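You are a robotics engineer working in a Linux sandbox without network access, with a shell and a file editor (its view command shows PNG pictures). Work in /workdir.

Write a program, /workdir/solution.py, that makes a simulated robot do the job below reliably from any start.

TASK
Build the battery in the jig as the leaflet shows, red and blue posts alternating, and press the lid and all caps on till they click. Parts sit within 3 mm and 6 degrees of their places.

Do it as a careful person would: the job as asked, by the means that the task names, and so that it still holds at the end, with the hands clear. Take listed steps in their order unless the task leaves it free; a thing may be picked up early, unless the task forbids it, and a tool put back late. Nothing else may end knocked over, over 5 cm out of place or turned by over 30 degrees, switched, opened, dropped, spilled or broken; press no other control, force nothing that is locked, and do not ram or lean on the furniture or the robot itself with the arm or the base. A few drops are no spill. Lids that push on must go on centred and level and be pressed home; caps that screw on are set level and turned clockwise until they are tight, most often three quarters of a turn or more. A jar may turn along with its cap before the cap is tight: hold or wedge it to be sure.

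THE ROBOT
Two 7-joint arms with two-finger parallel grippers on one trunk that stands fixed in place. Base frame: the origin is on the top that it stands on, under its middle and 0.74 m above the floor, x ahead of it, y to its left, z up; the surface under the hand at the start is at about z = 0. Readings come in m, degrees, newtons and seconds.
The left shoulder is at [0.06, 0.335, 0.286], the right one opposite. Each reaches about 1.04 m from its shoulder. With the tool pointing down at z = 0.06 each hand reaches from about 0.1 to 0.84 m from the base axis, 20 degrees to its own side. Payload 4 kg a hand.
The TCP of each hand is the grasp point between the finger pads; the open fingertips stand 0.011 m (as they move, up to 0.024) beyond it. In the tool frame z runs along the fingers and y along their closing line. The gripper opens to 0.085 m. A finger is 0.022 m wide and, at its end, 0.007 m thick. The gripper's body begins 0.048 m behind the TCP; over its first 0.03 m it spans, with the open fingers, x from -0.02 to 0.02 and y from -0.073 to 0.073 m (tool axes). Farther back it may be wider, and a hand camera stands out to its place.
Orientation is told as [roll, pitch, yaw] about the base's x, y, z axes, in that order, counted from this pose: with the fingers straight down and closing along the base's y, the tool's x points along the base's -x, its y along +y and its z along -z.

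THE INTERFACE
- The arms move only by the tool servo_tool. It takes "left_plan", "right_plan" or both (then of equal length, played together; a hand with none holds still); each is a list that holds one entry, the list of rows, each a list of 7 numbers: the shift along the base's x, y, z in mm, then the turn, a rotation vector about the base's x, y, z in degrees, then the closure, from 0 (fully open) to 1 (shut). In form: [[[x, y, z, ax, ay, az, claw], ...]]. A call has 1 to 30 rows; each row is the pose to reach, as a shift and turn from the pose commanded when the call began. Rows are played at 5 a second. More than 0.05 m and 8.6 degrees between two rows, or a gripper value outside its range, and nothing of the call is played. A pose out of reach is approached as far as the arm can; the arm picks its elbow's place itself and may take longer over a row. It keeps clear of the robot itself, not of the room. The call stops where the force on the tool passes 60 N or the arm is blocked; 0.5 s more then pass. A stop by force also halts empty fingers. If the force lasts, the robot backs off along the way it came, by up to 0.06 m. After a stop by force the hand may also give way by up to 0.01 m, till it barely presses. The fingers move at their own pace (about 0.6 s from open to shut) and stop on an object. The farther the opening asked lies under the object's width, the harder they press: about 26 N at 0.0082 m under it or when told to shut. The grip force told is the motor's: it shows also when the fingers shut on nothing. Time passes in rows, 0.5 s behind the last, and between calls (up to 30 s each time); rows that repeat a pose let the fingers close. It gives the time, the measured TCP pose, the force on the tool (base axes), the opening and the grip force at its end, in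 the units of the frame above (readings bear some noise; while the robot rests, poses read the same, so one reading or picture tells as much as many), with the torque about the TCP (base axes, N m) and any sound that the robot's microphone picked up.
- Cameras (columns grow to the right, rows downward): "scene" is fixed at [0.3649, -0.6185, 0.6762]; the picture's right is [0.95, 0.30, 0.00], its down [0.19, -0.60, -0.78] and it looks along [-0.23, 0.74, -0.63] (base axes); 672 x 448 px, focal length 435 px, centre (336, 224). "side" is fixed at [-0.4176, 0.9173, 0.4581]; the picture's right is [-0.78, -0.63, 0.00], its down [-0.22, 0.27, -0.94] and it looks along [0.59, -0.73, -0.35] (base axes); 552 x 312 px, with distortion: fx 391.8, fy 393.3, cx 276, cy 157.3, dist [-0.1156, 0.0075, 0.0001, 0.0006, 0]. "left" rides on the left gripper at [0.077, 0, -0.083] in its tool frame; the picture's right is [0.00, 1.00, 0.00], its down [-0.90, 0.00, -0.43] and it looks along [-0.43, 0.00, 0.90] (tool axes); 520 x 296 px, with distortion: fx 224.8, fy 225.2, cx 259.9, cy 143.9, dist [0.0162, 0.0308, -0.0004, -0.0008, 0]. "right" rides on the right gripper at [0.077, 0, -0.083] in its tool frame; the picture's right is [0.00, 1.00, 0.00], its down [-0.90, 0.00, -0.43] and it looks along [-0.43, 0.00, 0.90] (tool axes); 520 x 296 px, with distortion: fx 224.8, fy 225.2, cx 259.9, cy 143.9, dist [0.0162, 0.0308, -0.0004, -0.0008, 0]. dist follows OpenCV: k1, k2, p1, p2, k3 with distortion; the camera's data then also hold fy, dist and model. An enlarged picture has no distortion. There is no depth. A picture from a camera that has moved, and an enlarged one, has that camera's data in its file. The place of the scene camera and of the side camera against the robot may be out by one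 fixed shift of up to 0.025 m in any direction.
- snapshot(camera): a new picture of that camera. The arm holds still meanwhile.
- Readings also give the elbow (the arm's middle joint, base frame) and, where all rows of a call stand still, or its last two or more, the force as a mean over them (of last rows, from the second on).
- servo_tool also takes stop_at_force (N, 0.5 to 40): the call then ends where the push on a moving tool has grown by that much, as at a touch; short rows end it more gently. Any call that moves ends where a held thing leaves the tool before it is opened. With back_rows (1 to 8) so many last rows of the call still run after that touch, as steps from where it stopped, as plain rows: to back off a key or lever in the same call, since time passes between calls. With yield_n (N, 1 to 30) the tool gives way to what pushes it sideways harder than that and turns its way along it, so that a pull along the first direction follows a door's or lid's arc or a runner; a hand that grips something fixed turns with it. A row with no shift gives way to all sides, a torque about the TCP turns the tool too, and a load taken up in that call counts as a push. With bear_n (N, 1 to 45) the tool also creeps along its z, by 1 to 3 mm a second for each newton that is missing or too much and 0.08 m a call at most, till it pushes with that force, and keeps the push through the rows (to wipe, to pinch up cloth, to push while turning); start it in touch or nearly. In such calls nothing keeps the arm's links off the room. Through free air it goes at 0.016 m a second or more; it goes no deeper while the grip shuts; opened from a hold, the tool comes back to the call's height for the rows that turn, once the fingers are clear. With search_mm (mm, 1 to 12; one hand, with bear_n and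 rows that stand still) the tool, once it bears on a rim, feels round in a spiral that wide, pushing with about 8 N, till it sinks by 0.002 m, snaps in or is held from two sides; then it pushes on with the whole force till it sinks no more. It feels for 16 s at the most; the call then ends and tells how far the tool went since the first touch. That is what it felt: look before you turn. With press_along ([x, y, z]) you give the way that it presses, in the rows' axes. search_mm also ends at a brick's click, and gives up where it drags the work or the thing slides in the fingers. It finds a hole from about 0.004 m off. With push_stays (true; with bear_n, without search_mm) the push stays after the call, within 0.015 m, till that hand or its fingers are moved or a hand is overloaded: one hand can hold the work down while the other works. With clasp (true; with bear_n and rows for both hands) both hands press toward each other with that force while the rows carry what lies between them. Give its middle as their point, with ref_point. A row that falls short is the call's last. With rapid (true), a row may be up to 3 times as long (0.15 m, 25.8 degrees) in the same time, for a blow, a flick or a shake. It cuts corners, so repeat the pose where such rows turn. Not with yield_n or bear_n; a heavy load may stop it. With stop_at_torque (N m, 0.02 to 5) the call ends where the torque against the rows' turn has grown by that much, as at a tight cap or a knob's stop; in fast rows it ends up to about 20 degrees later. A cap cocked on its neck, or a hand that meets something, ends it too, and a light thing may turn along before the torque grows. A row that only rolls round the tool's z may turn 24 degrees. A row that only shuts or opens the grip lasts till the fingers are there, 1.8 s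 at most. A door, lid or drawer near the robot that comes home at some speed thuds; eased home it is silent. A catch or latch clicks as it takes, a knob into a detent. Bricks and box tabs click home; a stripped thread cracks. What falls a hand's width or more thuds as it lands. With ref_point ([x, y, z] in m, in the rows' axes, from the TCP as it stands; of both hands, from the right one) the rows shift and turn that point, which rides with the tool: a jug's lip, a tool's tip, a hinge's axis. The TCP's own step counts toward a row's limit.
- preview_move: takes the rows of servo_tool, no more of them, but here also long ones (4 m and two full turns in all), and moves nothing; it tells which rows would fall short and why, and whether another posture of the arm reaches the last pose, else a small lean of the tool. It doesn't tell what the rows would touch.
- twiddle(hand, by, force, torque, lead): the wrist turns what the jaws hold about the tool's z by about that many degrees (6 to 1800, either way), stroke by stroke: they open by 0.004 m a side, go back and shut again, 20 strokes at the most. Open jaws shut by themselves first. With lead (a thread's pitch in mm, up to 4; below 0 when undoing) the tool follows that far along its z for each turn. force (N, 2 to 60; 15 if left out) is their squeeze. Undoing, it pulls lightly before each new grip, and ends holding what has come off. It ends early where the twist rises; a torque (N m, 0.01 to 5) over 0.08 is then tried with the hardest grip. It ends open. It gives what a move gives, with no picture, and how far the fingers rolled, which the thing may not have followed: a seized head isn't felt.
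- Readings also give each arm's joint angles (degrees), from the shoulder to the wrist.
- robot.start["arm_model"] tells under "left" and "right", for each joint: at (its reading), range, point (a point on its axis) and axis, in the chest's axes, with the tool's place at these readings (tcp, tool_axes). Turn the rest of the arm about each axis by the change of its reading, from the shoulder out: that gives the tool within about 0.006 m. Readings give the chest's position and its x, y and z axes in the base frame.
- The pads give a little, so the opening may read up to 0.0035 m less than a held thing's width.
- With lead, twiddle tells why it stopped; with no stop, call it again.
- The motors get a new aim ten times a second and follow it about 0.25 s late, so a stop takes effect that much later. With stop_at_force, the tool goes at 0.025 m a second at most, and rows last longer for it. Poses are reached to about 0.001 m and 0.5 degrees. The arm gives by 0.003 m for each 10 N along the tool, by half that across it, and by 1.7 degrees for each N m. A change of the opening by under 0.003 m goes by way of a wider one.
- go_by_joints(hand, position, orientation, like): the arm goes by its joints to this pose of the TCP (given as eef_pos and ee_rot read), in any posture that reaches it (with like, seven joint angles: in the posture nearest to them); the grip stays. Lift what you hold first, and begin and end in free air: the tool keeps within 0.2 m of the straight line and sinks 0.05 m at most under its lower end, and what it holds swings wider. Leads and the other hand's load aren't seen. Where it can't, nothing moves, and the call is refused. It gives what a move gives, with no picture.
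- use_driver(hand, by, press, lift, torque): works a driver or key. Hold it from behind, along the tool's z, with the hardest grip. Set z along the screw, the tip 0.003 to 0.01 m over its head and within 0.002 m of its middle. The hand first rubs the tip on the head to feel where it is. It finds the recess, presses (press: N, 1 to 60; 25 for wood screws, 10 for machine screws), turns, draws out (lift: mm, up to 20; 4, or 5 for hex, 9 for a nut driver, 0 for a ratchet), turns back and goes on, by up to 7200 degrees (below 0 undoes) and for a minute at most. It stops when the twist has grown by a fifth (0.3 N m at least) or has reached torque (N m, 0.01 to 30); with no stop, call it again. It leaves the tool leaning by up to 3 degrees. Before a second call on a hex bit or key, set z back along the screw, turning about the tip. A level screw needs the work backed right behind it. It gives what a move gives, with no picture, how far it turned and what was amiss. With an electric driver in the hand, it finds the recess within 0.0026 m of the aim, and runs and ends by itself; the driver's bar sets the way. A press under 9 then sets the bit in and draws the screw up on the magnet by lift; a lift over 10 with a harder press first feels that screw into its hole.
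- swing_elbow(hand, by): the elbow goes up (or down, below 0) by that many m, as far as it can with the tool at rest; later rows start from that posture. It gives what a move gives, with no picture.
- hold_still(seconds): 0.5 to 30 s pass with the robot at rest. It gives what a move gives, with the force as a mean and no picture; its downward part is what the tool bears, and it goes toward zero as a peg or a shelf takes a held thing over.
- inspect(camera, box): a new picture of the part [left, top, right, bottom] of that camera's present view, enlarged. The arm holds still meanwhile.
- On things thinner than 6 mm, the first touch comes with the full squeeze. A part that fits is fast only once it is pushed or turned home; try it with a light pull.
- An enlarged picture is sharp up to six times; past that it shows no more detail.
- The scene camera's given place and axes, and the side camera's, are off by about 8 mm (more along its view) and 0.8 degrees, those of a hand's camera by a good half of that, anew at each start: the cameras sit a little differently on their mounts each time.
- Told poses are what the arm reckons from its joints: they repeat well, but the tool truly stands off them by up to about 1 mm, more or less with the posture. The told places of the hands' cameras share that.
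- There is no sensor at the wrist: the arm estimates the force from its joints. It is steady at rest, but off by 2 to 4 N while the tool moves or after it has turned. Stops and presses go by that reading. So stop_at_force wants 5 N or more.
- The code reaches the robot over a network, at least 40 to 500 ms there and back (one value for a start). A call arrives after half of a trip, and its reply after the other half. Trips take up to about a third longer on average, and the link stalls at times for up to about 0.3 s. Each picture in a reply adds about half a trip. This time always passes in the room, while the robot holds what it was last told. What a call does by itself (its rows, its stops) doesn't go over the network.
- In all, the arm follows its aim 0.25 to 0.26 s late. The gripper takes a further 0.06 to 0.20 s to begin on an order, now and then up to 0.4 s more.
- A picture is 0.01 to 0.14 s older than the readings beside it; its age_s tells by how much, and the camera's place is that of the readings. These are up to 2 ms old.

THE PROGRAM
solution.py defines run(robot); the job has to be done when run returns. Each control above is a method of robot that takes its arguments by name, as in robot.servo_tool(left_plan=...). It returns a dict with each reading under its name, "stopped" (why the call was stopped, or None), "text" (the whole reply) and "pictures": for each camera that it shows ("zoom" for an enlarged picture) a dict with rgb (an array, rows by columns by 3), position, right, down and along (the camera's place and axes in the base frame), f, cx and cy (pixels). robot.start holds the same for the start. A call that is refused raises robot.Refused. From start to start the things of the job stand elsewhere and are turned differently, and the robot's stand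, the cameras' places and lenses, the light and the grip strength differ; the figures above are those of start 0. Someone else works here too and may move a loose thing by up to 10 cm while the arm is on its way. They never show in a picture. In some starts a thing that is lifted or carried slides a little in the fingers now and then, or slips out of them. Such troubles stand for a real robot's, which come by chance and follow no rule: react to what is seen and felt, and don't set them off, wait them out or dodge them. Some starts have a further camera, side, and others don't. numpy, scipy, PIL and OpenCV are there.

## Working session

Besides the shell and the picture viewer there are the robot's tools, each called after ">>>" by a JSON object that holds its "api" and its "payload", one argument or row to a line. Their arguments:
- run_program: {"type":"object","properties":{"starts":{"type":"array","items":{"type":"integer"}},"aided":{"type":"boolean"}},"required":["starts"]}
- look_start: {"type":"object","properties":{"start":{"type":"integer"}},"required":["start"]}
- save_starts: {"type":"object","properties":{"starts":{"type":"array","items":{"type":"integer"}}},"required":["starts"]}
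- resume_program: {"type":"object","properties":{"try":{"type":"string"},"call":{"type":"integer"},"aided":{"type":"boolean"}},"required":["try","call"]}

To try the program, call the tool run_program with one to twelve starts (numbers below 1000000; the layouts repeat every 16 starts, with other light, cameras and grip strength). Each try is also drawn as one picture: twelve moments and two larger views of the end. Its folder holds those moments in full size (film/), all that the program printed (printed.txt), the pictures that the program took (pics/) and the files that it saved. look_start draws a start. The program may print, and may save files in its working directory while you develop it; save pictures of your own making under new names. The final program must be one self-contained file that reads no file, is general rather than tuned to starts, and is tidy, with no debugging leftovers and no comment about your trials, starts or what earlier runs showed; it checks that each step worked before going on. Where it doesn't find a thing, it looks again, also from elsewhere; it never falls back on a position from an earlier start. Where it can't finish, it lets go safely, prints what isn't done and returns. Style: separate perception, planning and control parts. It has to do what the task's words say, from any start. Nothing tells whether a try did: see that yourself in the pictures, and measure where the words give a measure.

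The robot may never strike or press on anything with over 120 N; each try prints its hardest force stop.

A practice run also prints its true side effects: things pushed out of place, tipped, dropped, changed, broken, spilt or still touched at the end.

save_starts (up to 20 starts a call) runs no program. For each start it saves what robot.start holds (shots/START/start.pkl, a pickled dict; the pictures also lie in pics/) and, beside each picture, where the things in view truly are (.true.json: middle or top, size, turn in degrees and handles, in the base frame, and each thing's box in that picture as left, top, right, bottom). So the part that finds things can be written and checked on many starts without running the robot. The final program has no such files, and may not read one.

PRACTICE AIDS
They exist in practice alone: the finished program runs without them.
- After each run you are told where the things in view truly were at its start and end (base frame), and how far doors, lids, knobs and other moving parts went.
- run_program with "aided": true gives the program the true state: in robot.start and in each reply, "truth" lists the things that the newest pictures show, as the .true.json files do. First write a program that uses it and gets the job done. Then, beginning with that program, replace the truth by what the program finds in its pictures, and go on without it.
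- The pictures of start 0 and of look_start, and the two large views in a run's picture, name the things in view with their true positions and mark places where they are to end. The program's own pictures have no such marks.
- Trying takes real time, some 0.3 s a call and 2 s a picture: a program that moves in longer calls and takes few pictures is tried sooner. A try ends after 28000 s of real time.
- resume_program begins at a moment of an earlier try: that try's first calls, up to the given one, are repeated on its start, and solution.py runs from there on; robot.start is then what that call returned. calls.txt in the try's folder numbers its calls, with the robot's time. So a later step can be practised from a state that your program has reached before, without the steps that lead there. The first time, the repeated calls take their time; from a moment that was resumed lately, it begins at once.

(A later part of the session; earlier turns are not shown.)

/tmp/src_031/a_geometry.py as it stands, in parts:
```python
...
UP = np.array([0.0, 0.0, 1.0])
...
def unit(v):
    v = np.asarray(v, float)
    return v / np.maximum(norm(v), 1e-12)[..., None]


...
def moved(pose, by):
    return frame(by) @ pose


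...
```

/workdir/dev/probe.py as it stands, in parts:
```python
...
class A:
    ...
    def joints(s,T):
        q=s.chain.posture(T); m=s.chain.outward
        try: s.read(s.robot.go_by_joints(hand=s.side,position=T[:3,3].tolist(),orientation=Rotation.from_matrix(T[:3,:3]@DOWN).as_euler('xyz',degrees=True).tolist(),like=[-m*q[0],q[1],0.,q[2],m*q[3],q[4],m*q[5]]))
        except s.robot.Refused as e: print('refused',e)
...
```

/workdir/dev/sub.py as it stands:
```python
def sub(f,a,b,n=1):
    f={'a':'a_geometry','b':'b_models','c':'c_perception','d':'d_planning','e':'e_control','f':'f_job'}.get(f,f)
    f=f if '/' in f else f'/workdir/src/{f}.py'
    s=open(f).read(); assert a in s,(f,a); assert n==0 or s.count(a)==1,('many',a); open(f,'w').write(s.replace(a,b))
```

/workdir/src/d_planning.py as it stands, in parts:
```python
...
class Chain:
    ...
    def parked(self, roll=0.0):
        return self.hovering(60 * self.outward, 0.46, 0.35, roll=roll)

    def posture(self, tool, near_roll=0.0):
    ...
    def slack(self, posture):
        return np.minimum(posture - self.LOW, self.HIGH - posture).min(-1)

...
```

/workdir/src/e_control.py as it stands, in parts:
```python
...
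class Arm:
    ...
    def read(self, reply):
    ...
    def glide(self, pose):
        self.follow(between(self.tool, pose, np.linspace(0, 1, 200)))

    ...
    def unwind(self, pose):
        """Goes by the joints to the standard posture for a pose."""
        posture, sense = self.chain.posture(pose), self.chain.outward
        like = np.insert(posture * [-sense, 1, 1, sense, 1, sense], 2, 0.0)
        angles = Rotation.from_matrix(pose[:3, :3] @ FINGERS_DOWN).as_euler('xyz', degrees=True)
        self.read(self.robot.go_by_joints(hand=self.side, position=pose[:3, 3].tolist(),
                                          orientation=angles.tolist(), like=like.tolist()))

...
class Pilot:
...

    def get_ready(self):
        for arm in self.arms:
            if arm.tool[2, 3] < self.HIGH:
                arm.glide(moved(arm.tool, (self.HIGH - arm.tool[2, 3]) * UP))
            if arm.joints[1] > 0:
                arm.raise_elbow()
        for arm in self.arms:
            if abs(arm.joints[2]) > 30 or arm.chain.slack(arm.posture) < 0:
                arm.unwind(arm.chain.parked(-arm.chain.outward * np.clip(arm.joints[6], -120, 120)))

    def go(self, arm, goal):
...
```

```bash
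cd /workdir && python3 - <<'E'
exec(open('dev/sub.py').read())
sub('e','''    def get_ready(self):
        for arm in self.arms:
            if arm.tool[2, 3] < self.HIGH:
                arm.glide(moved(arm.tool, (self.HIGH - arm.tool[2, 3]) * UP))
''','''    def get_ready(self):
        """Raises the hands, drawing in an outstretched arm, and brings the arms into the standard posture."""
        for arm in self.arms:
            inward = unit((arm.chain.shoulder - arm.tool[:3, 3]) * [1, 1, 0]) * (arm.posture[2] < 60)
            if (rise := self.HIGH - arm.tool[2, 3]) > 0:
                with contextlib.suppress(Trouble):
                    arm.glide(moved(arm.tool, rise * (UP + inward)))
''')
sub('e','''            if abs(arm.joints[2]) > 30 or arm.chain.slack(arm.posture) < 0:
                arm.unwind(arm.chain.parked(-arm.chain.outward * np.clip(arm.joints[6], -120, 120)))
''','''            for most_roll in (120, 60, 0):
                if abs(arm.joints[2]) > 30 or arm.chain.slack(arm.posture) < 0:
                    with contextlib.suppress(self.robot.Refused):
                        arm.unwind(arm.chain.parked(-arm.chain.outward * np.clip(arm.joints[6], -most_roll, most_roll)))
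''')
E
python3 build.py && cat src/a_geometry.py src/b_models.py
```

```text
2382 lines
"""Builds the battery of the leaflet: plate groups, cell links, lid, vent caps and terminal caps.

The file has six parts: geometry, the models of the things, perception, planning, control and the job.
Lengths are in metres, angles in degrees, and poses are 4 x 4 matrices in the base frame.
"""
import contextlib
import copy
import functools
import itertools
from dataclasses import dataclass, field

import cv2
import numpy as np
from scipy.fft import fft2, ifft2
from scipy.linalg import block_diag
from scipy.sparse.csgraph import dijkstra
from scipy.spatial import ConvexHull
from scipy.spatial.transform import Rotation

# ======================================================================================================
# Geometry
# ======================================================================================================

MM = 1e-3
UP = np.array([0.0, 0.0, 1.0])
NOTHING = np.zeros((0, 5, 4))
CORNERS = np.array(list(itertools.product((-1.0, 1.0), repeat=3)))


def norm(v):
    return np.linalg.norm(v, axis=-1)


def unit(v):
    v = np.asarray(v, float)
    return v / np.maximum(norm(v), 1e-12)[..., None]


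def wrap(degrees):
    return (degrees + 180.0) % 360.0 - 180.0


def frame(position=(0, 0, 0), rotation=None):
    position = np.asarray(position, float)
    rotation = np.eye(3) if rotation is None else np.asarray(rotation, float)
    pose = np.zeros(np.broadcast_shapes(position.shape[:-1], rotation.shape[:-2]) + (4, 4))
    pose[..., :3, :3], pose[..., :3, 3], pose[..., 3, 3] = rotation, position, 1.0
    return pose


def shift(x=0.0, y=0.0, z=0.0):
    return frame(np.stack(np.broadcast_arrays(x, y, z), -1))


def turn(axis, degrees):
    """The pose, or poses, turned about 'x', 'y' or 'z'."""
    angle = np.radians(np.asarray(degrees, float))
    i, j = {'x': (1, 2), 'y': (2, 0), 'z': (0, 1)}[axis]
    pose = np.tile(np.eye(4), angle.shape + (1, 1))
    pose[..., i, i] = pose[..., j, j] = np.cos(angle)
    pose[..., j, i] = np.sin(angle)
    pose[..., i, j] = -pose[..., j, i]
    return pose


def inverse(pose):
    back = np.swapaxes(pose[..., :3, :3], -1, -2)
    return frame(-(back @ pose[..., :3, 3:])[..., 0], back)


def apply(pose, points):
    return np.asarray(points, float) @ pose[:3, :3].T + pose[:3, 3]


def motion(step):
    """The pose for a shift and a rotation vector in radians."""
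    return frame(step[:3], cv2.Rodrigues(np.array(step[3:6], float))[0])


def step_of(pose):
    return np.r_[pose[:3, 3], Rotation.from_matrix(pose[:3, :3]).as_rotvec()]


def moved(pose, by):
    return frame(by) @ pose


def angle_between(a, b):
    return np.degrees(np.arccos(np.clip((unit(a) * unit(b)).sum(-1), -1, 1)))


def turn_between(a, b):
    trace = (a[..., :3, :3] * b[..., :3, :3]).sum((-1, -2))
    return np.degrees(np.arccos(np.clip((trace - 1) / 2, -1, 1)))


def distance(a, b):
    return norm(a[..., :3, 3] - b[..., :3, 3])


def heading(pose):
    return np.degrees(np.arctan2(pose[1, 0], pose[0, 0]))


def level(position, yaw):
    return moved(turn('z', yaw), position)


def pointing(z, towards_x):
    """Rotations whose z is given and whose x is nearest to the other vector."""
    z = unit(z)
    y = unit(np.cross(z, towards_x))
    return np.stack(np.broadcast_arrays(np.cross(y, z), y, z), -1)


def without_spin(pose, other):
    """The pose turned about its z to be nearest to the other one."""
    return frame(pose[:3, 3], pointing(pose[:3, 2], other[:3, 0]))


def between(a, b, shares):
    """Poses on the straight way from a to b."""
    shares = np.asarray(shares, float)[:, None]
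    whole = Rotation.from_matrix(b[:3, :3] @ a[:3, :3].T).as_rotvec()
    return frame(a[:3, 3] + shares * (b[:3, 3] - a[:3, 3]),
                 Rotation.from_rotvec(shares * whole).as_matrix() @ a[:3, :3])


def box(x, y, z, skin=0.0):
    """A box with a rounded skin, from its extents in mm: its pose, then a row of half sizes and the skin."""
    ends = np.stack(np.broadcast_arrays(*x, *y, *z, -skin, skin), -1) * MM
    low, high = ends[..., 0::2], ends[..., 1::2]
    return np.concatenate([frame((low + high)[..., :3] / 2), np.abs(high - low)[..., None, :] / 2], -2)


def rod(a, b, radius):
    """The box that is a round rod from a to b."""
    way = np.asarray(b, float) - a
    sizes = np.stack(np.broadcast_arrays(0.0, 0.0, norm(way) / 2, radius), -1)
    pose = frame(a + way / 2, pointing(way, np.eye(3)[np.abs(way).argmin(-1)]))
    return np.concatenate([pose, sizes[..., None, :]], -2)


def together(*boxes):
    return np.stack(np.broadcast_arrays(*boxes), -3)


def placed(pose, boxes):
    poses = pose[..., None, :, :] @ boxes[..., :4, :]
    return np.concatenate([poses, np.broadcast_to(boxes[..., 4:, :], poses.shape[:-2] + (1, 4))], -2)


def bounds(boxes):
    reach = (np.abs(boxes[..., :3, :3]) * boxes[..., 4:, :3]).sum(-1) + boxes[..., 4, 3:]
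    return boxes[..., :3, 3] - reach, boxes[..., :3, 3] + reach


def box_gaps(a, b):
    """The distances between pairs of boxes, by separating axes; below zero they overlap."""
    relative = inverse(b[:, :4]) @ a[:, :4]
    axes, middle = relative[:, :3, :3], relative[:, None, :3, 3]
    rows, half_a, half_b = np.swapaxes(axes, 1, 2), a[:, 4:, :3], b[:, 4:, :3]
    on_a = middle
    for _ in range(4):
        on_b = np.clip(on_a, -half_b, half_b)
        on_a = middle + np.clip((on_b - middle) @ axes, -half_a, half_a) @ rows
    crossed = [rows @ np.cross(np.eye(3), axis) for axis in np.eye(3)]
    tried = np.concatenate([np.broadcast_to(np.eye(3), rows.shape), rows, *crossed, on_a - on_b], 1) + 1e-9
    apart = np.abs(np.einsum('pkj,pj->pk', tried, middle[:, 0]))
    apart -= np.einsum('pkj,pj->pk', np.abs(tried), half_b[:, 0])
    apart -= np.einsum('pkj,pj->pk', np.abs(tried @ axes), half_a[:, 0])
    return (apart / np.sqrt(np.einsum('pkj,pkj->pk', tried, tried))).max(1) - a[:, 4, 3] - b[:, 4, 3]


def gaps(movers, still, far):
    """For each set of moving boxes the least distance to the still ones, counted up to far."""
    least = np.full(len(movers), far)
    if len(movers) and len(still):
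        (low, high), (still_low, still_high) = bounds(movers), bounds(still)
        near = True
        for axis in range(3):
            near &= low[..., axis, None] - far < still_high[:, axis]
            near &= high[..., axis, None] + far > still_low[:, axis]
        pairs = np.argwhere(near)
        for first in range(0, len(pairs), 4000):
            n, k, m = pairs[first:first + 4000].T
            np.minimum.at(least, n, box_gaps(movers[n, k], still[m]))
    return least


def blocked(points, eyes, boxes, grow=0.0):
    """For each box and each point, whether the box lies between the point and its eye."""
    way = eyes - np.atleast_2d(points)
    start = (points + 2 * MM * unit(way) - boxes[:, None, :3, 3]) @ boxes[:, :3, :3]
    way = way @ boxes[:, :3, :3] + 1e-12
    half = boxes[:, 4:, :3] + boxes[:, 4:, 3:] + grow
    a, b = (-half - start) / way, (half - start) / way
    enter, leave = np.minimum(a, b).max(-1), np.maximum(a, b).min(-1)
    off_axis = np.abs(start[..., 0] * way[..., 1] - start[..., 1] * way[..., 0]) / norm(way[..., :2])
    girth = norm(boxes[:, 4:, :2]) + boxes[:, 4:, 3] + grow
    return (enter < leave) & (leave > 0) & (enter < 1) & (off_axis < girth)


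class Solid:
    """A convex piece of a thing, with sample points along its edges."""

    def __init__(self, vertices, tint=None, spacing=1.5 * MM, creases=True):
        hull = ConvexHull(vertices)
        self.vertices, self.tint = np.asarray(vertices)[hull.vertices], tint
        self.planes = np.unique(hull.equations.round(7), axis=0)
        rows = []
        for face, neighbours in enumerate(hull.neighbors):
            for k, other in enumerate(neighbours):
                first, second = hull.equations[face, :3], hull.equations[other, :3]
                if other < face or first @ second > 0.99999 or spacing is None:
                    continue
                a, b = hull.points[np.delete(hull.simplices[face], k)]
                count = max(1, round(norm(b - a) / spacing))
                sharp = creases and first @ second < 0.75
                rows += [np.r_[a + (b - a) * (i + 0.5) / count, unit(b - a), first, second, sharp]
                         for i in range(count)]
        self.samples = np.array(rows).reshape(-1, 13)

    def crossing(self, points, eye):
        """Where the lines from the points (at 0) to the eye (at 1) enter and leave the solid."""
        normals = self.planes[:, :3].T
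        room = -self.planes[:, 3] - points @ normals
        rate = (eye - points) @ normals
        at = room / np.where(np.abs(rate) < 1e-12, 1e-12, rate)
        return np.where(rate <= -1e-12, at, -np.inf).max(1), np.where(rate > -1e-12, at, np.inf).min(1)


def block(x, y, z, bevel=0.0, pose=np.eye(4), **looks):
    """A cuboid from its extents in mm."""
    corners = np.array(list(itertools.product(sorted(x), sorted(y), sorted(z))))
    cut = np.vstack([corners - bevel * CORNERS * (1 - axis) for axis in np.eye(3)])
    return Solid(apply(pose, np.unique(cut, axis=0) * MM), **looks)


def lathe(profile, x=0.0, y=0.0, sides=32, **looks):
    """A turned piece from its (radius, height) pairs in mm."""
    angles = np.arange(sides) * 2 * np.pi / sides
    swell = 2 / (1 + np.cos(np.pi / sides))
    return Solid(np.array([(x + swell * r * np.cos(a), y + swell * r * np.sin(a), z)
                           for r, z in profile for a in angles]) * MM, **looks)


def rim(x, y, z, radius, facing=1.0, count=24):
    """Edge samples round the mouth of a hole (mm) in a level face."""
    angles = np.arange(count) * 2 * np.pi / count
    c, s, zero = np.cos(angles), np.sin(angles), np.zeros(count)
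    normal = np.c_[zero, zero, zero + facing]
    return np.c_[np.c_[x + radius * c, y + radius * s, z + zero] * MM, -s, c, zero, normal, normal, zero + 1]


class Shape:
    """How a thing looks: convex solids and the rims of its holes."""

    def __init__(self, solids, rims=()):
        self.solids = solids
        pieces = [solid.samples for solid in solids] + list(rims)
        self.samples = np.vstack(pieces)
        self.owner = np.repeat(np.arange(len(pieces)), [len(piece) for piece in pieces])
        self.tints = np.array([solid.tint or '' for solid in solids] + [''] * len(rims))
        self.vertices = np.vstack([solid.vertices for solid in solids])
        self.middle = (self.vertices.min(0) + self.vertices.max(0)) / 2
        self.radius = norm(self.vertices - self.middle).max()

    def edges(self, eye):
        """Edge points seen from the eye, their outward directions, and the colour that ends at each."""
        s = self.samples
        sight = unit(eye - s[:, :3])
        first, second = (s[:, 6:9] * sight).sum(1), (s[:, 9:12] * sight).sum(1)
        outline = first * second < 0
        shown = outline | ((np.minimum(first, second) > 0.12) & (s[:, 12] > 0))
        s, sight, owner, outline = s[shown], sight[shown], self.owner[shown], outline[shown]
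        outward = unit(np.cross(s[:, 3:6], sight))
        outward *= np.where((outward * (s[:, 6:9] + s[:, 9:12])).sum(1) < 0, -1, 1)[:, None]
        tints, seen = np.where(outline, self.tints[owner], ''), np.ones(len(s), bool)
        beside = s[:, :3] + 0.1 * MM * outward + 0.5 * MM * sight
        for k, solid in enumerate(self.solids):
            enter, leave = solid.crossing(beside, eye)
            met = (enter < leave) & (owner != k)
            seen &= ~(met & (leave > 0))
            tints[met & (tints == solid.tint)] = ''
        return s[seen, :3], outward[seen], tints[seen]
# ======================================================================================================
# Models of the robot and of the things (sizes in mm)
# ======================================================================================================

OPEN = 0.085
COLUMN = together(rod(-0.05 * UP, 0.05 * UP, 0.044), rod(0.05 * UP, 0.22 * UP, 0.05), rod(0.27 * UP, 0.29 * UP, 0.06),
                  box((-80, 0), (-35, 35), (0, 75), 4))
COLUMN_GUARD = together(*COLUMN, rod(0.055 * UP, 0.29 * UP, 0.059))
MAST = together(rod(-0.05 * UP, 0.022 * UP, 0.052), box((-31, 31), (-31, 31), (0, 95), 5),
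                box((-100, 77), (-28, 28), (96, 109), 4), rod(0.1 * UP, [-0.267, 0, 0.9], 0.026))


def fingertip(width):
    """How far the fingertips stand beyond the TCP at this opening."""
    return (np.sqrt(57.05 ** 2 - (width / MM / 2 - 5.1) ** 2) - 32.7) * MM


def hand_boxes(width, spare):
    """The hand in the tool's frame, with fingers anywhere from this width to that much more on each side."""
    tip, inner = fingertip(width) / MM, width / MM / 2
    outer = inner + spare / MM
    knuckle = outer + 31
    linkage = np.maximum(knuckle, 69)
    fingers = [piece for s in (-1, 1) for piece in (
        box((-11, 11), (s * inner, s * (outer + 7.5)), (tip - 38, tip), 0.6),
        box((-11, 11), (s * inner, s * (outer + 13.5)), (tip - 42, tip - 6.5), 0.8),
        box((-18, 18), (s * inner, s * knuckle), (-90, tip - 42), 2))]
    return together(
        *fingers,
        box((-20, 20), (-(knuckle + linkage) / 2, (knuckle + linkage) / 2), (-90, tip - 56), 2),
        box((-20, 20), (-linkage, linkage), (-102, tip - 74), 3),
        box((-55, -35), (-17, 17), (-124, -82), 3),
        box((36, 100), (-14, 14), (-122, -79), 4),
        box((36, 73), (-42, 42), (-160, -138), 8),
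        rod(-0.25 * UP, -0.118 * UP, 0.04),
        rod(-0.31 * UP, -0.26 * UP, 0.048))


def pads(width):
    """How the fingers look to the hand's camera."""
    tip, inner = fingertip(width) / MM, width / MM / 2
    corner = [(6.6 + 4.2 * np.cos(a), tip - 4.2 + 4.2 * np.sin(a)) for a in np.arange(7) * np.pi / 12]
    side = [(10.8, tip - 37), *corner]
    pad = np.array([(s * x, inner + y, z) for x, z in side for s in (-1, 1) for y in (-0.1, 6.7)]) * MM
    return Shape([solid for s in (-1, 1) for solid in (
        Solid(pad * [1, s, 1], tint='black', creases=False, spacing=MM),
        block((-9, 9), (s * (inner + 2), s * (inner + 14)), (tip - 60, tip - 6), tint='black', spacing=None))])


OPEN_HAND, SHUT_HAND = hand_boxes(OPEN, 0.0), hand_boxes(0.0, 0.0)
FINGERS = OPEN_HAND[:6]


@dataclass
class Pinch:
    """Where pads can hold a part: the frame's y is the closing line, the patch its half size in x and z (mm)."""

    pose: np.ndarray
    width: float
    patch: tuple
    cost: float = 0.0


@dataclass(eq=False)
class Kind:
    """A sort of thing.

    Marks are its coloured spots, spins its symmetries and rests its poses on the bench. It is free of its seat
    when lifted by the rise. If it has a press (N), it clicks home under that, and the button is a place for it.
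    """

    name: str
    shape: Shape
    boxes: np.ndarray = None
    count: int = 1
    marks: dict = field(default_factory=dict)
    pinches: list = field(default_factory=list)
    spins: np.ndarray = field(default_factory=lambda: turn('z', [0]))
    rests: list = field(default_factory=list)
    rise: float = 0.0
    press: float = 0.0
    button: tuple = None

    def __post_init__(self):
        if self.boxes is None:
            self.boxes = together(*[box(*np.c_[solid.vertices.min(0), solid.vertices.max(0)] / MM)
                                    for solid in self.shape.solids])
        self.rests = [moved(rest, -self.lowest(rest) * UP) for rest in self.rests]

    def lowest(self, pose):
        return apply(pose, self.shape.vertices)[:, 2].min()

    @property
    def round(self):
        return len(self.spins) > 4


# In the case's frame the label faces -x and cell 1, at the red mark, lies towards +y.
CELL_Y = (2.5 - np.arange(6)) * 24.6
POST_X = 22.25
RACK_FLOOR, CELL_FLOOR = 6.0, 12.0
COLLAR_TOP = 73.0
LINK_SEAT, LID_SEAT = CELL_FLOOR + COLLAR_TOP + 5, 77.3
VENT_X, STRIP_TOP = 6.0, 38.8
TERMINAL_X, TERMINAL_SEAT = -30.0, 28.8
TERMINAL_Y = {'red': 61.5, 'blue': -61.5}
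COARSE, FINE = {'spacing': 3 * MM}, {'spacing': 1.2 * MM}
ALL_ROUND = turn('z', np.arange(0, 360, 15))
FLIPS = np.array([np.eye(4), turn('x', 180), turn('y', 180), turn('z', 180)])

JIG = together(box((-70.5, 70.5), (-102.5, 102.5), (0, 8)),
               *[box((s * 43.4, s * 56), (-60, 60), (0, 25.5)) for s in (-1, 1)],
               *[box((-30, 30), (s * 75.1, s * 87.7), (0, 25.5)) for s in (-1, 1)])

CASE = Kind(
    'case', Shape([block((-43.4, 43.4), (-75.1, 75.1), (8, 82), tint='green', creases=False, **COARSE)]),
    together(*[box((s * 40.8, s * 43.4), (-75.1, 75.1), (8, 82)) for s in (-1, 1)],
             *[box((-43.4, 43.4), (s * 72.5, s * 75.1), (8, 82)) for s in (-1, 1)],
             *[box((-41, 41), (y + 11, y + 13.6), (8, 80)) for y in CELL_Y[1:]], *JIG),
    marks={'red': (-43.4, 60.5, 62), 'blue': (-43.4, -60.5, 62)})

RACK_SLOT = Kind('rack', Shape([block((-58.5, 58.5), (-30, 30), (0, RACK_FLOOR), **COARSE)]
                               + [block((-38, 38), (s * 10.5, s * 15.5), (6, 16), **COARSE) for s in (-1, 1)]))

LINK_TRAY = Kind('link tray', Shape([block((-124.3, 124.3), (-33.7, 33.7), (0, 6), **COARSE)] + [
    block((-111.7, 111.7), (s * 15.6, s * 21.6), (6, 13.8), **COARSE) for s in (-1, 1)]))

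CAP_TRAY = Kind('cap tray', Shape(
    [block((-53, 53), (-97.6, 97.6), (0, 6), **COARSE), block((-40.1, 40.1), (-38.6, 85.9), (6, 17), **COARSE),
     block((-40, 40), (-86.5, -55.8), (6, 16.8), **COARSE)],
    [rim(x, y, 17, 6.3, count=12) for x in (-27.6, 27.6) for y in (-24.5, 23.7, 71.9)]))

SLOPE = turn('y', -60)
LEAFLET = Kind(
    'leaflet',
    Shape([block((1, 310), (-210, 210), (-1, 0), pose=SLOPE, spacing=12 * MM),
           block((18, 86), (-157.5, -43.5), (0, 0.1), pose=SLOPE, tint='black', creases=False)]),
    np.concatenate([placed(SLOPE, together(box((0, 310), (-210, 210), (-6, 0), 3))),
                    placed(shift(0.19) @ turn('y', -100), together(box((0, 250), (-135, 135), (0, 30), 5))),
                    together(box((0, 190), (-210, 210), (0, 3)))]),
    marks={'red': (15, -55.5, 26), 'blue': (15, -145, 26)}, rests=[np.eye(4)],
    pinches=[Pinch(SLOPE @ shift(x, y, -3 * MM) @ turn('x', 90), 9 * MM, (8, 8))
             for x in (0.05, 0.11, 0.2) for y in (-0.2, 0.2)])

GROUP = Kind(
    'plate group',
    Shape([block((-39, 39), (-9.85, 9.85), (0, 62.5), **COARSE)] + [
        solid for x, tint in ((-POST_X, 'red'), (POST_X, 'blue')) for solid in (
            block((x - 12.15, x + 12.15), (-10.1, 10.1), (63.7, 68.9), bevel=1, tint=tint),
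            lathe([(6.55, 68.9), (6.55, COLLAR_TOP)], x, sides=20, tint=tint, creases=False),
            lathe([(4.05, COLLAR_TOP), (4.05, 84.7), (2.55, 87)], x, sides=20, creases=False))]),
    count=6, marks={'red': (-POST_X, 0, 69), 'blue': (POST_X, 0, 69)},
    pinches=[Pinch(level([0, 0, 79.5 * MM], 90), 52.6 * MM, (1, 5.2)),
             Pinch(shift(z=50 * MM), 20.2 * MM, (11, 12), 1), Pinch(level([0, 0, 40 * MM], 90), 78 * MM, (8, 12), 6)],
    rests=[np.eye(4), *turn('x', [90, -90]), *turn('y', [90, -90])], rise=0.076)

LINK = Kind(
    'cell link',
    Shape([block((-20.5, 20.5), (-7.75, 7.75), (-5, 5), tint='yellow', **FINE)],
          [rim(x, 0, 5 * side, 5.37, side) for x in (-12.3, 12.3) for side in (-1, 1)]),
    count=5, marks={'yellow': (0, 0, 0)},
    pinches=[*[Pinch(shift(x * MM), 15.5 * MM, (9, 5), abs(x) / 5) for x in (0, -11, 11)],
             Pinch(turn('x', 90), 10 * MM, (7, 7.5), 1), Pinch(turn('z', 90), 41 * MM, (7.5, 5), 3)],
    spins=FLIPS, rests=[np.eye(4), turn('x', 90)], rise=0.018)

LID = Kind(
    'lid',
    Shape([block((-47.1, 47.1), (-78.7, 78.7), (0, 26.4), **COARSE),
           block((VENT_X - 13.65, VENT_X + 13.65), (-74.3, 74.3), (26.4, STRIP_TOP), **COARSE)] + [
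        solid for tint, y in TERMINAL_Y.items() for solid in (
            lathe([(11, 26.4), (11, TERMINAL_SEAT)], TERMINAL_X, y, tint=tint, creases=False),
            lathe([(5, TERMINAL_SEAT), (5, 37.1), (4, 40)], TERMINAL_X, y, sides=20, creases=False))],
        [rim(VENT_X, y, STRIP_TOP, 6.15) for y in CELL_Y]),
    together(box((-47.1, 47.1), (-78.7, 78.7), (20, 26.4)),
             box((VENT_X - 13.65, VENT_X + 13.65), (-74.3, 74.3), (26.4, STRIP_TOP)),
             *[box((TERMINAL_X - r, TERMINAL_X + r), (y - r, y + r), (26.4, top))
               for y in TERMINAL_Y.values() for r, top in ((11, TERMINAL_SEAT), (5, 40))],
             *[box((s * 40.8, s * 47.1), (-78.7, 78.7), (0, 20)) for s in (-1, 1)],
             *[box((-47.1, 47.1), (s * 72.4, s * 78.7), (0, 20)) for s in (-1, 1)]),
    marks={'dark': (0, 0, 13), **{tint: (TERMINAL_X, y, TERMINAL_SEAT) for tint, y in TERMINAL_Y.items()}},
    pinches=[Pinch(level(np.array([VENT_X, 0, 33]) * MM, 90), 27.6 * MM, (10, 5.8)),
             *[Pinch(turn('z', yaw) @ shift(0, y * MM, 11 * MM), 6.4 * MM, (10, 6))
               for yaw, y in ((0, 75.5), (90, 43.9), (180, 75.5), (270, 43.9))]],
    rests=turn('x', [0, 90, 180, 270]), rise=0.012, press=27, button=(-19, 0, 26.4))

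VENT_CAP = Kind(
    'vent cap',
    Shape([lathe(profile, tint='yellow', creases=False, **FINE)
           for profile in ([(4, -11), (5.5, -8.5), (5.5, -1)], [(9, -1), (9, 9.7), (8, 11)])]),
    count=6, marks={'yellow': (0, 0, 2)}, pinches=[Pinch(shift(z=4.5 * MM), 18 * MM, (1.5, 5.2))],
    spins=ALL_ROUND, rests=[np.eye(4), turn('y', 90), turn('y', 180)], rise=0.014, press=14, button=(0, 0, 11))

TERMINAL_CAP = {tint: Kind(
    f'{tint} terminal cap', Shape([lathe([(9.5, -8.5), (9.5, 4.1), (8, 8.5)], tint=tint, **FINE)]),
    marks={tint: (0, 0, 0)}, pinches=[Pinch(shift(z=-1.5 * MM), 19 * MM, (1.5, 5.5))],
    spins=ALL_ROUND, rests=[np.eye(4), turn('y', 90), turn('y', 180)], rise=0.015, press=14, button=(0, 0, 8.5))
    for tint in TERMINAL_Y}

LARGE_PARTS, SMALL_PARTS = [GROUP, LID], [LINK, VENT_CAP, *TERMINAL_CAP.values()]
PARTS = LARGE_PARTS + SMALL_PARTS


@dataclass
class Seat:
    """Where a part belongs, in the frame of the thing that carries it."""

    name: str
    kind: Kind
    base: Kind
    pose: np.ndarray


def leaflet_steps():
    """The seats in the order in which the leaflet fills them."""
    def seat(where, kind, base, position, yaw=0):
        return Seat(f'{kind.name} {where}'.strip(), kind, base, level(np.multiply(position, MM), yaw))

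    odd_then_even = (0, 2, 4, 1, 3, 5)
    return [
        *[seat(f'in cell {k + 1}', GROUP, CASE, (0, CELL_Y[k], CELL_FLOOR), 180 * k) for k in odd_then_even],
        *[seat(f'{k + 1}-{k + 2}', LINK, CASE, (POST_X * (-1) ** k, CELL_Y[k:k + 2].mean(), LINK_SEAT), 90)
          for k in odd_then_even[:-1]],
        seat('', LID, CASE, (0, 0, LID_SEAT)),
        *[seat(f'of cell {k + 1}', VENT_CAP, LID, (VENT_X, y, STRIP_TOP + 1)) for k, y in enumerate(CELL_Y)],
        *[seat('', TERMINAL_CAP[tint], LID, (TERMINAL_X, y, TERMINAL_SEAT + 8.5)) for tint, y in TERMINAL_Y.items()]]


@dataclass(eq=False)
class Thing:
    """A thing where it is believed to be, with the seat that it fills."""

    kind: Kind
    pose: np.ndarray
    seat: Seat = None

    @property
    def middle(self):
        return apply(self.pose, self.kind.shape.middle)

    def boxes(self):
        return placed(self.pose, self.kind.boxes)

    def within(self, place, sideways=3 * MM, upwards=3 * MM, degrees=6):
        own = inverse(place) @ self.pose
        turned = angle_between(own[:3, 2], UP) if self.kind.round else turn_between(own, self.kind.spins).min()
        return norm(own[:2, 3]) < sideways and own[2, 3] < upwards and turned < degrees

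    def mark(self, tint):
        return apply(self.pose, np.multiply(self.kind.marks[tint], MM))


class Bench:
    """All that is known to be on the bench, and the haunts: the places where things of the job have been found."""

    def __init__(self):
        self.things, self.haunts = [], []

    def add(self, kind, pose):
        self.things.append(Thing(kind, pose))
        if kind is not LEAFLET:
            self.haunts.append(pose[:3, 3])
        return self.things[-1]

    def all(self, kind):
        return [thing for thing in self.things if thing.kind is kind]

    def loose(self, *kinds):
        return [thing for thing in self.things if thing.kind in kinds and not thing.seat]

    def lacks(self, kind):
        return len(self.all(kind)) < kind.count

    def place_of(self, seat):
        return self.all(seat.base)[0].pose @ seat.pose

    def empty(self, seats):
        return [seat for seat in seats if not any(thing.seat is seat for thing in self.things)]

    def on_battery(self, part):
        x, y, _ = apply(inverse(self.all(CASE)[0].pose), part.middle) / MM
        return abs(x) < 48 and abs(y) < 80

    def in_sight(self, *without):
        """The things, but for those named and those under the lid."""
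        covered = (GROUP, LINK) if any(lid.seat for lid in self.all(LID)) else ()
        return [thing for thing in self.things if thing not in without and thing.kind not in covered]

    def boxes(self, *without):
        return np.concatenate([MAST] + [thing.boxes() for thing in self.in_sight(*without)])

    def screens(self, thing):
        """The boxes that may hide a thing."""
        return np.concatenate([self.boxes(thing), placed(thing.pose, JIG) if thing.kind is CASE else NOTHING])

    def backdrop(self, kind, *without):
        """The boxes of those pieces of parts that have the colours of a kind."""
        return np.array([piece for part in self.in_sight(*without) if part.kind in PARTS
                         for piece, solid in zip(part.boxes(), part.kind.shape.solids)
                         if solid.tint in kind.marks]).reshape(-1, 5, 4)

    def hazards(self):
        """Boxes behind the bench and over the leaflet, where a falling part would do harm."""
        behind, over = box((-900, -20), (-1500, 1500), (0, 900)), box((-30, 200), (-230, 230), (0, 900))
        return np.concatenate([[behind]] + [placed(leaflet.pose, over[None]) for leaflet in self.all(LEAFLET)])

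    def fence(self):
        """Boxes over whatever else may stand away from the haunts: on the bench, behind the leaflet and overhead."""
        if self.lacks(LEAFLET):
            return together(box((250, 900), (-1500, 1500), (0, 300)), box((-500, 900), (-1500, 1500), (0, 120)),
                            box((660, 900), (-1500, 1500), (0, 1500)))
        wall = bounds(self.all(LEAFLET)[0].boxes())[1][:, 0].max() / MM + 20
        x, y, _ = np.transpose(self.haunts) / MM
        strips = np.arange(-1200, 1200, 100)
        begins = np.where(np.abs(y - strips[:, None] - 50) < 270, x + 220, -500).max(1)
        around = together(box((wall, 1200), (-1500, 1500), (0, 900)), box((-1200, -600), (-1500, 1500), (0, 900)),
                          box((-1200, 1200), (-1500, 1500), (900, 1500)))
        return np.concatenate([box((begins, 900), (strips, strips + 100), (0, 110)), around])
```

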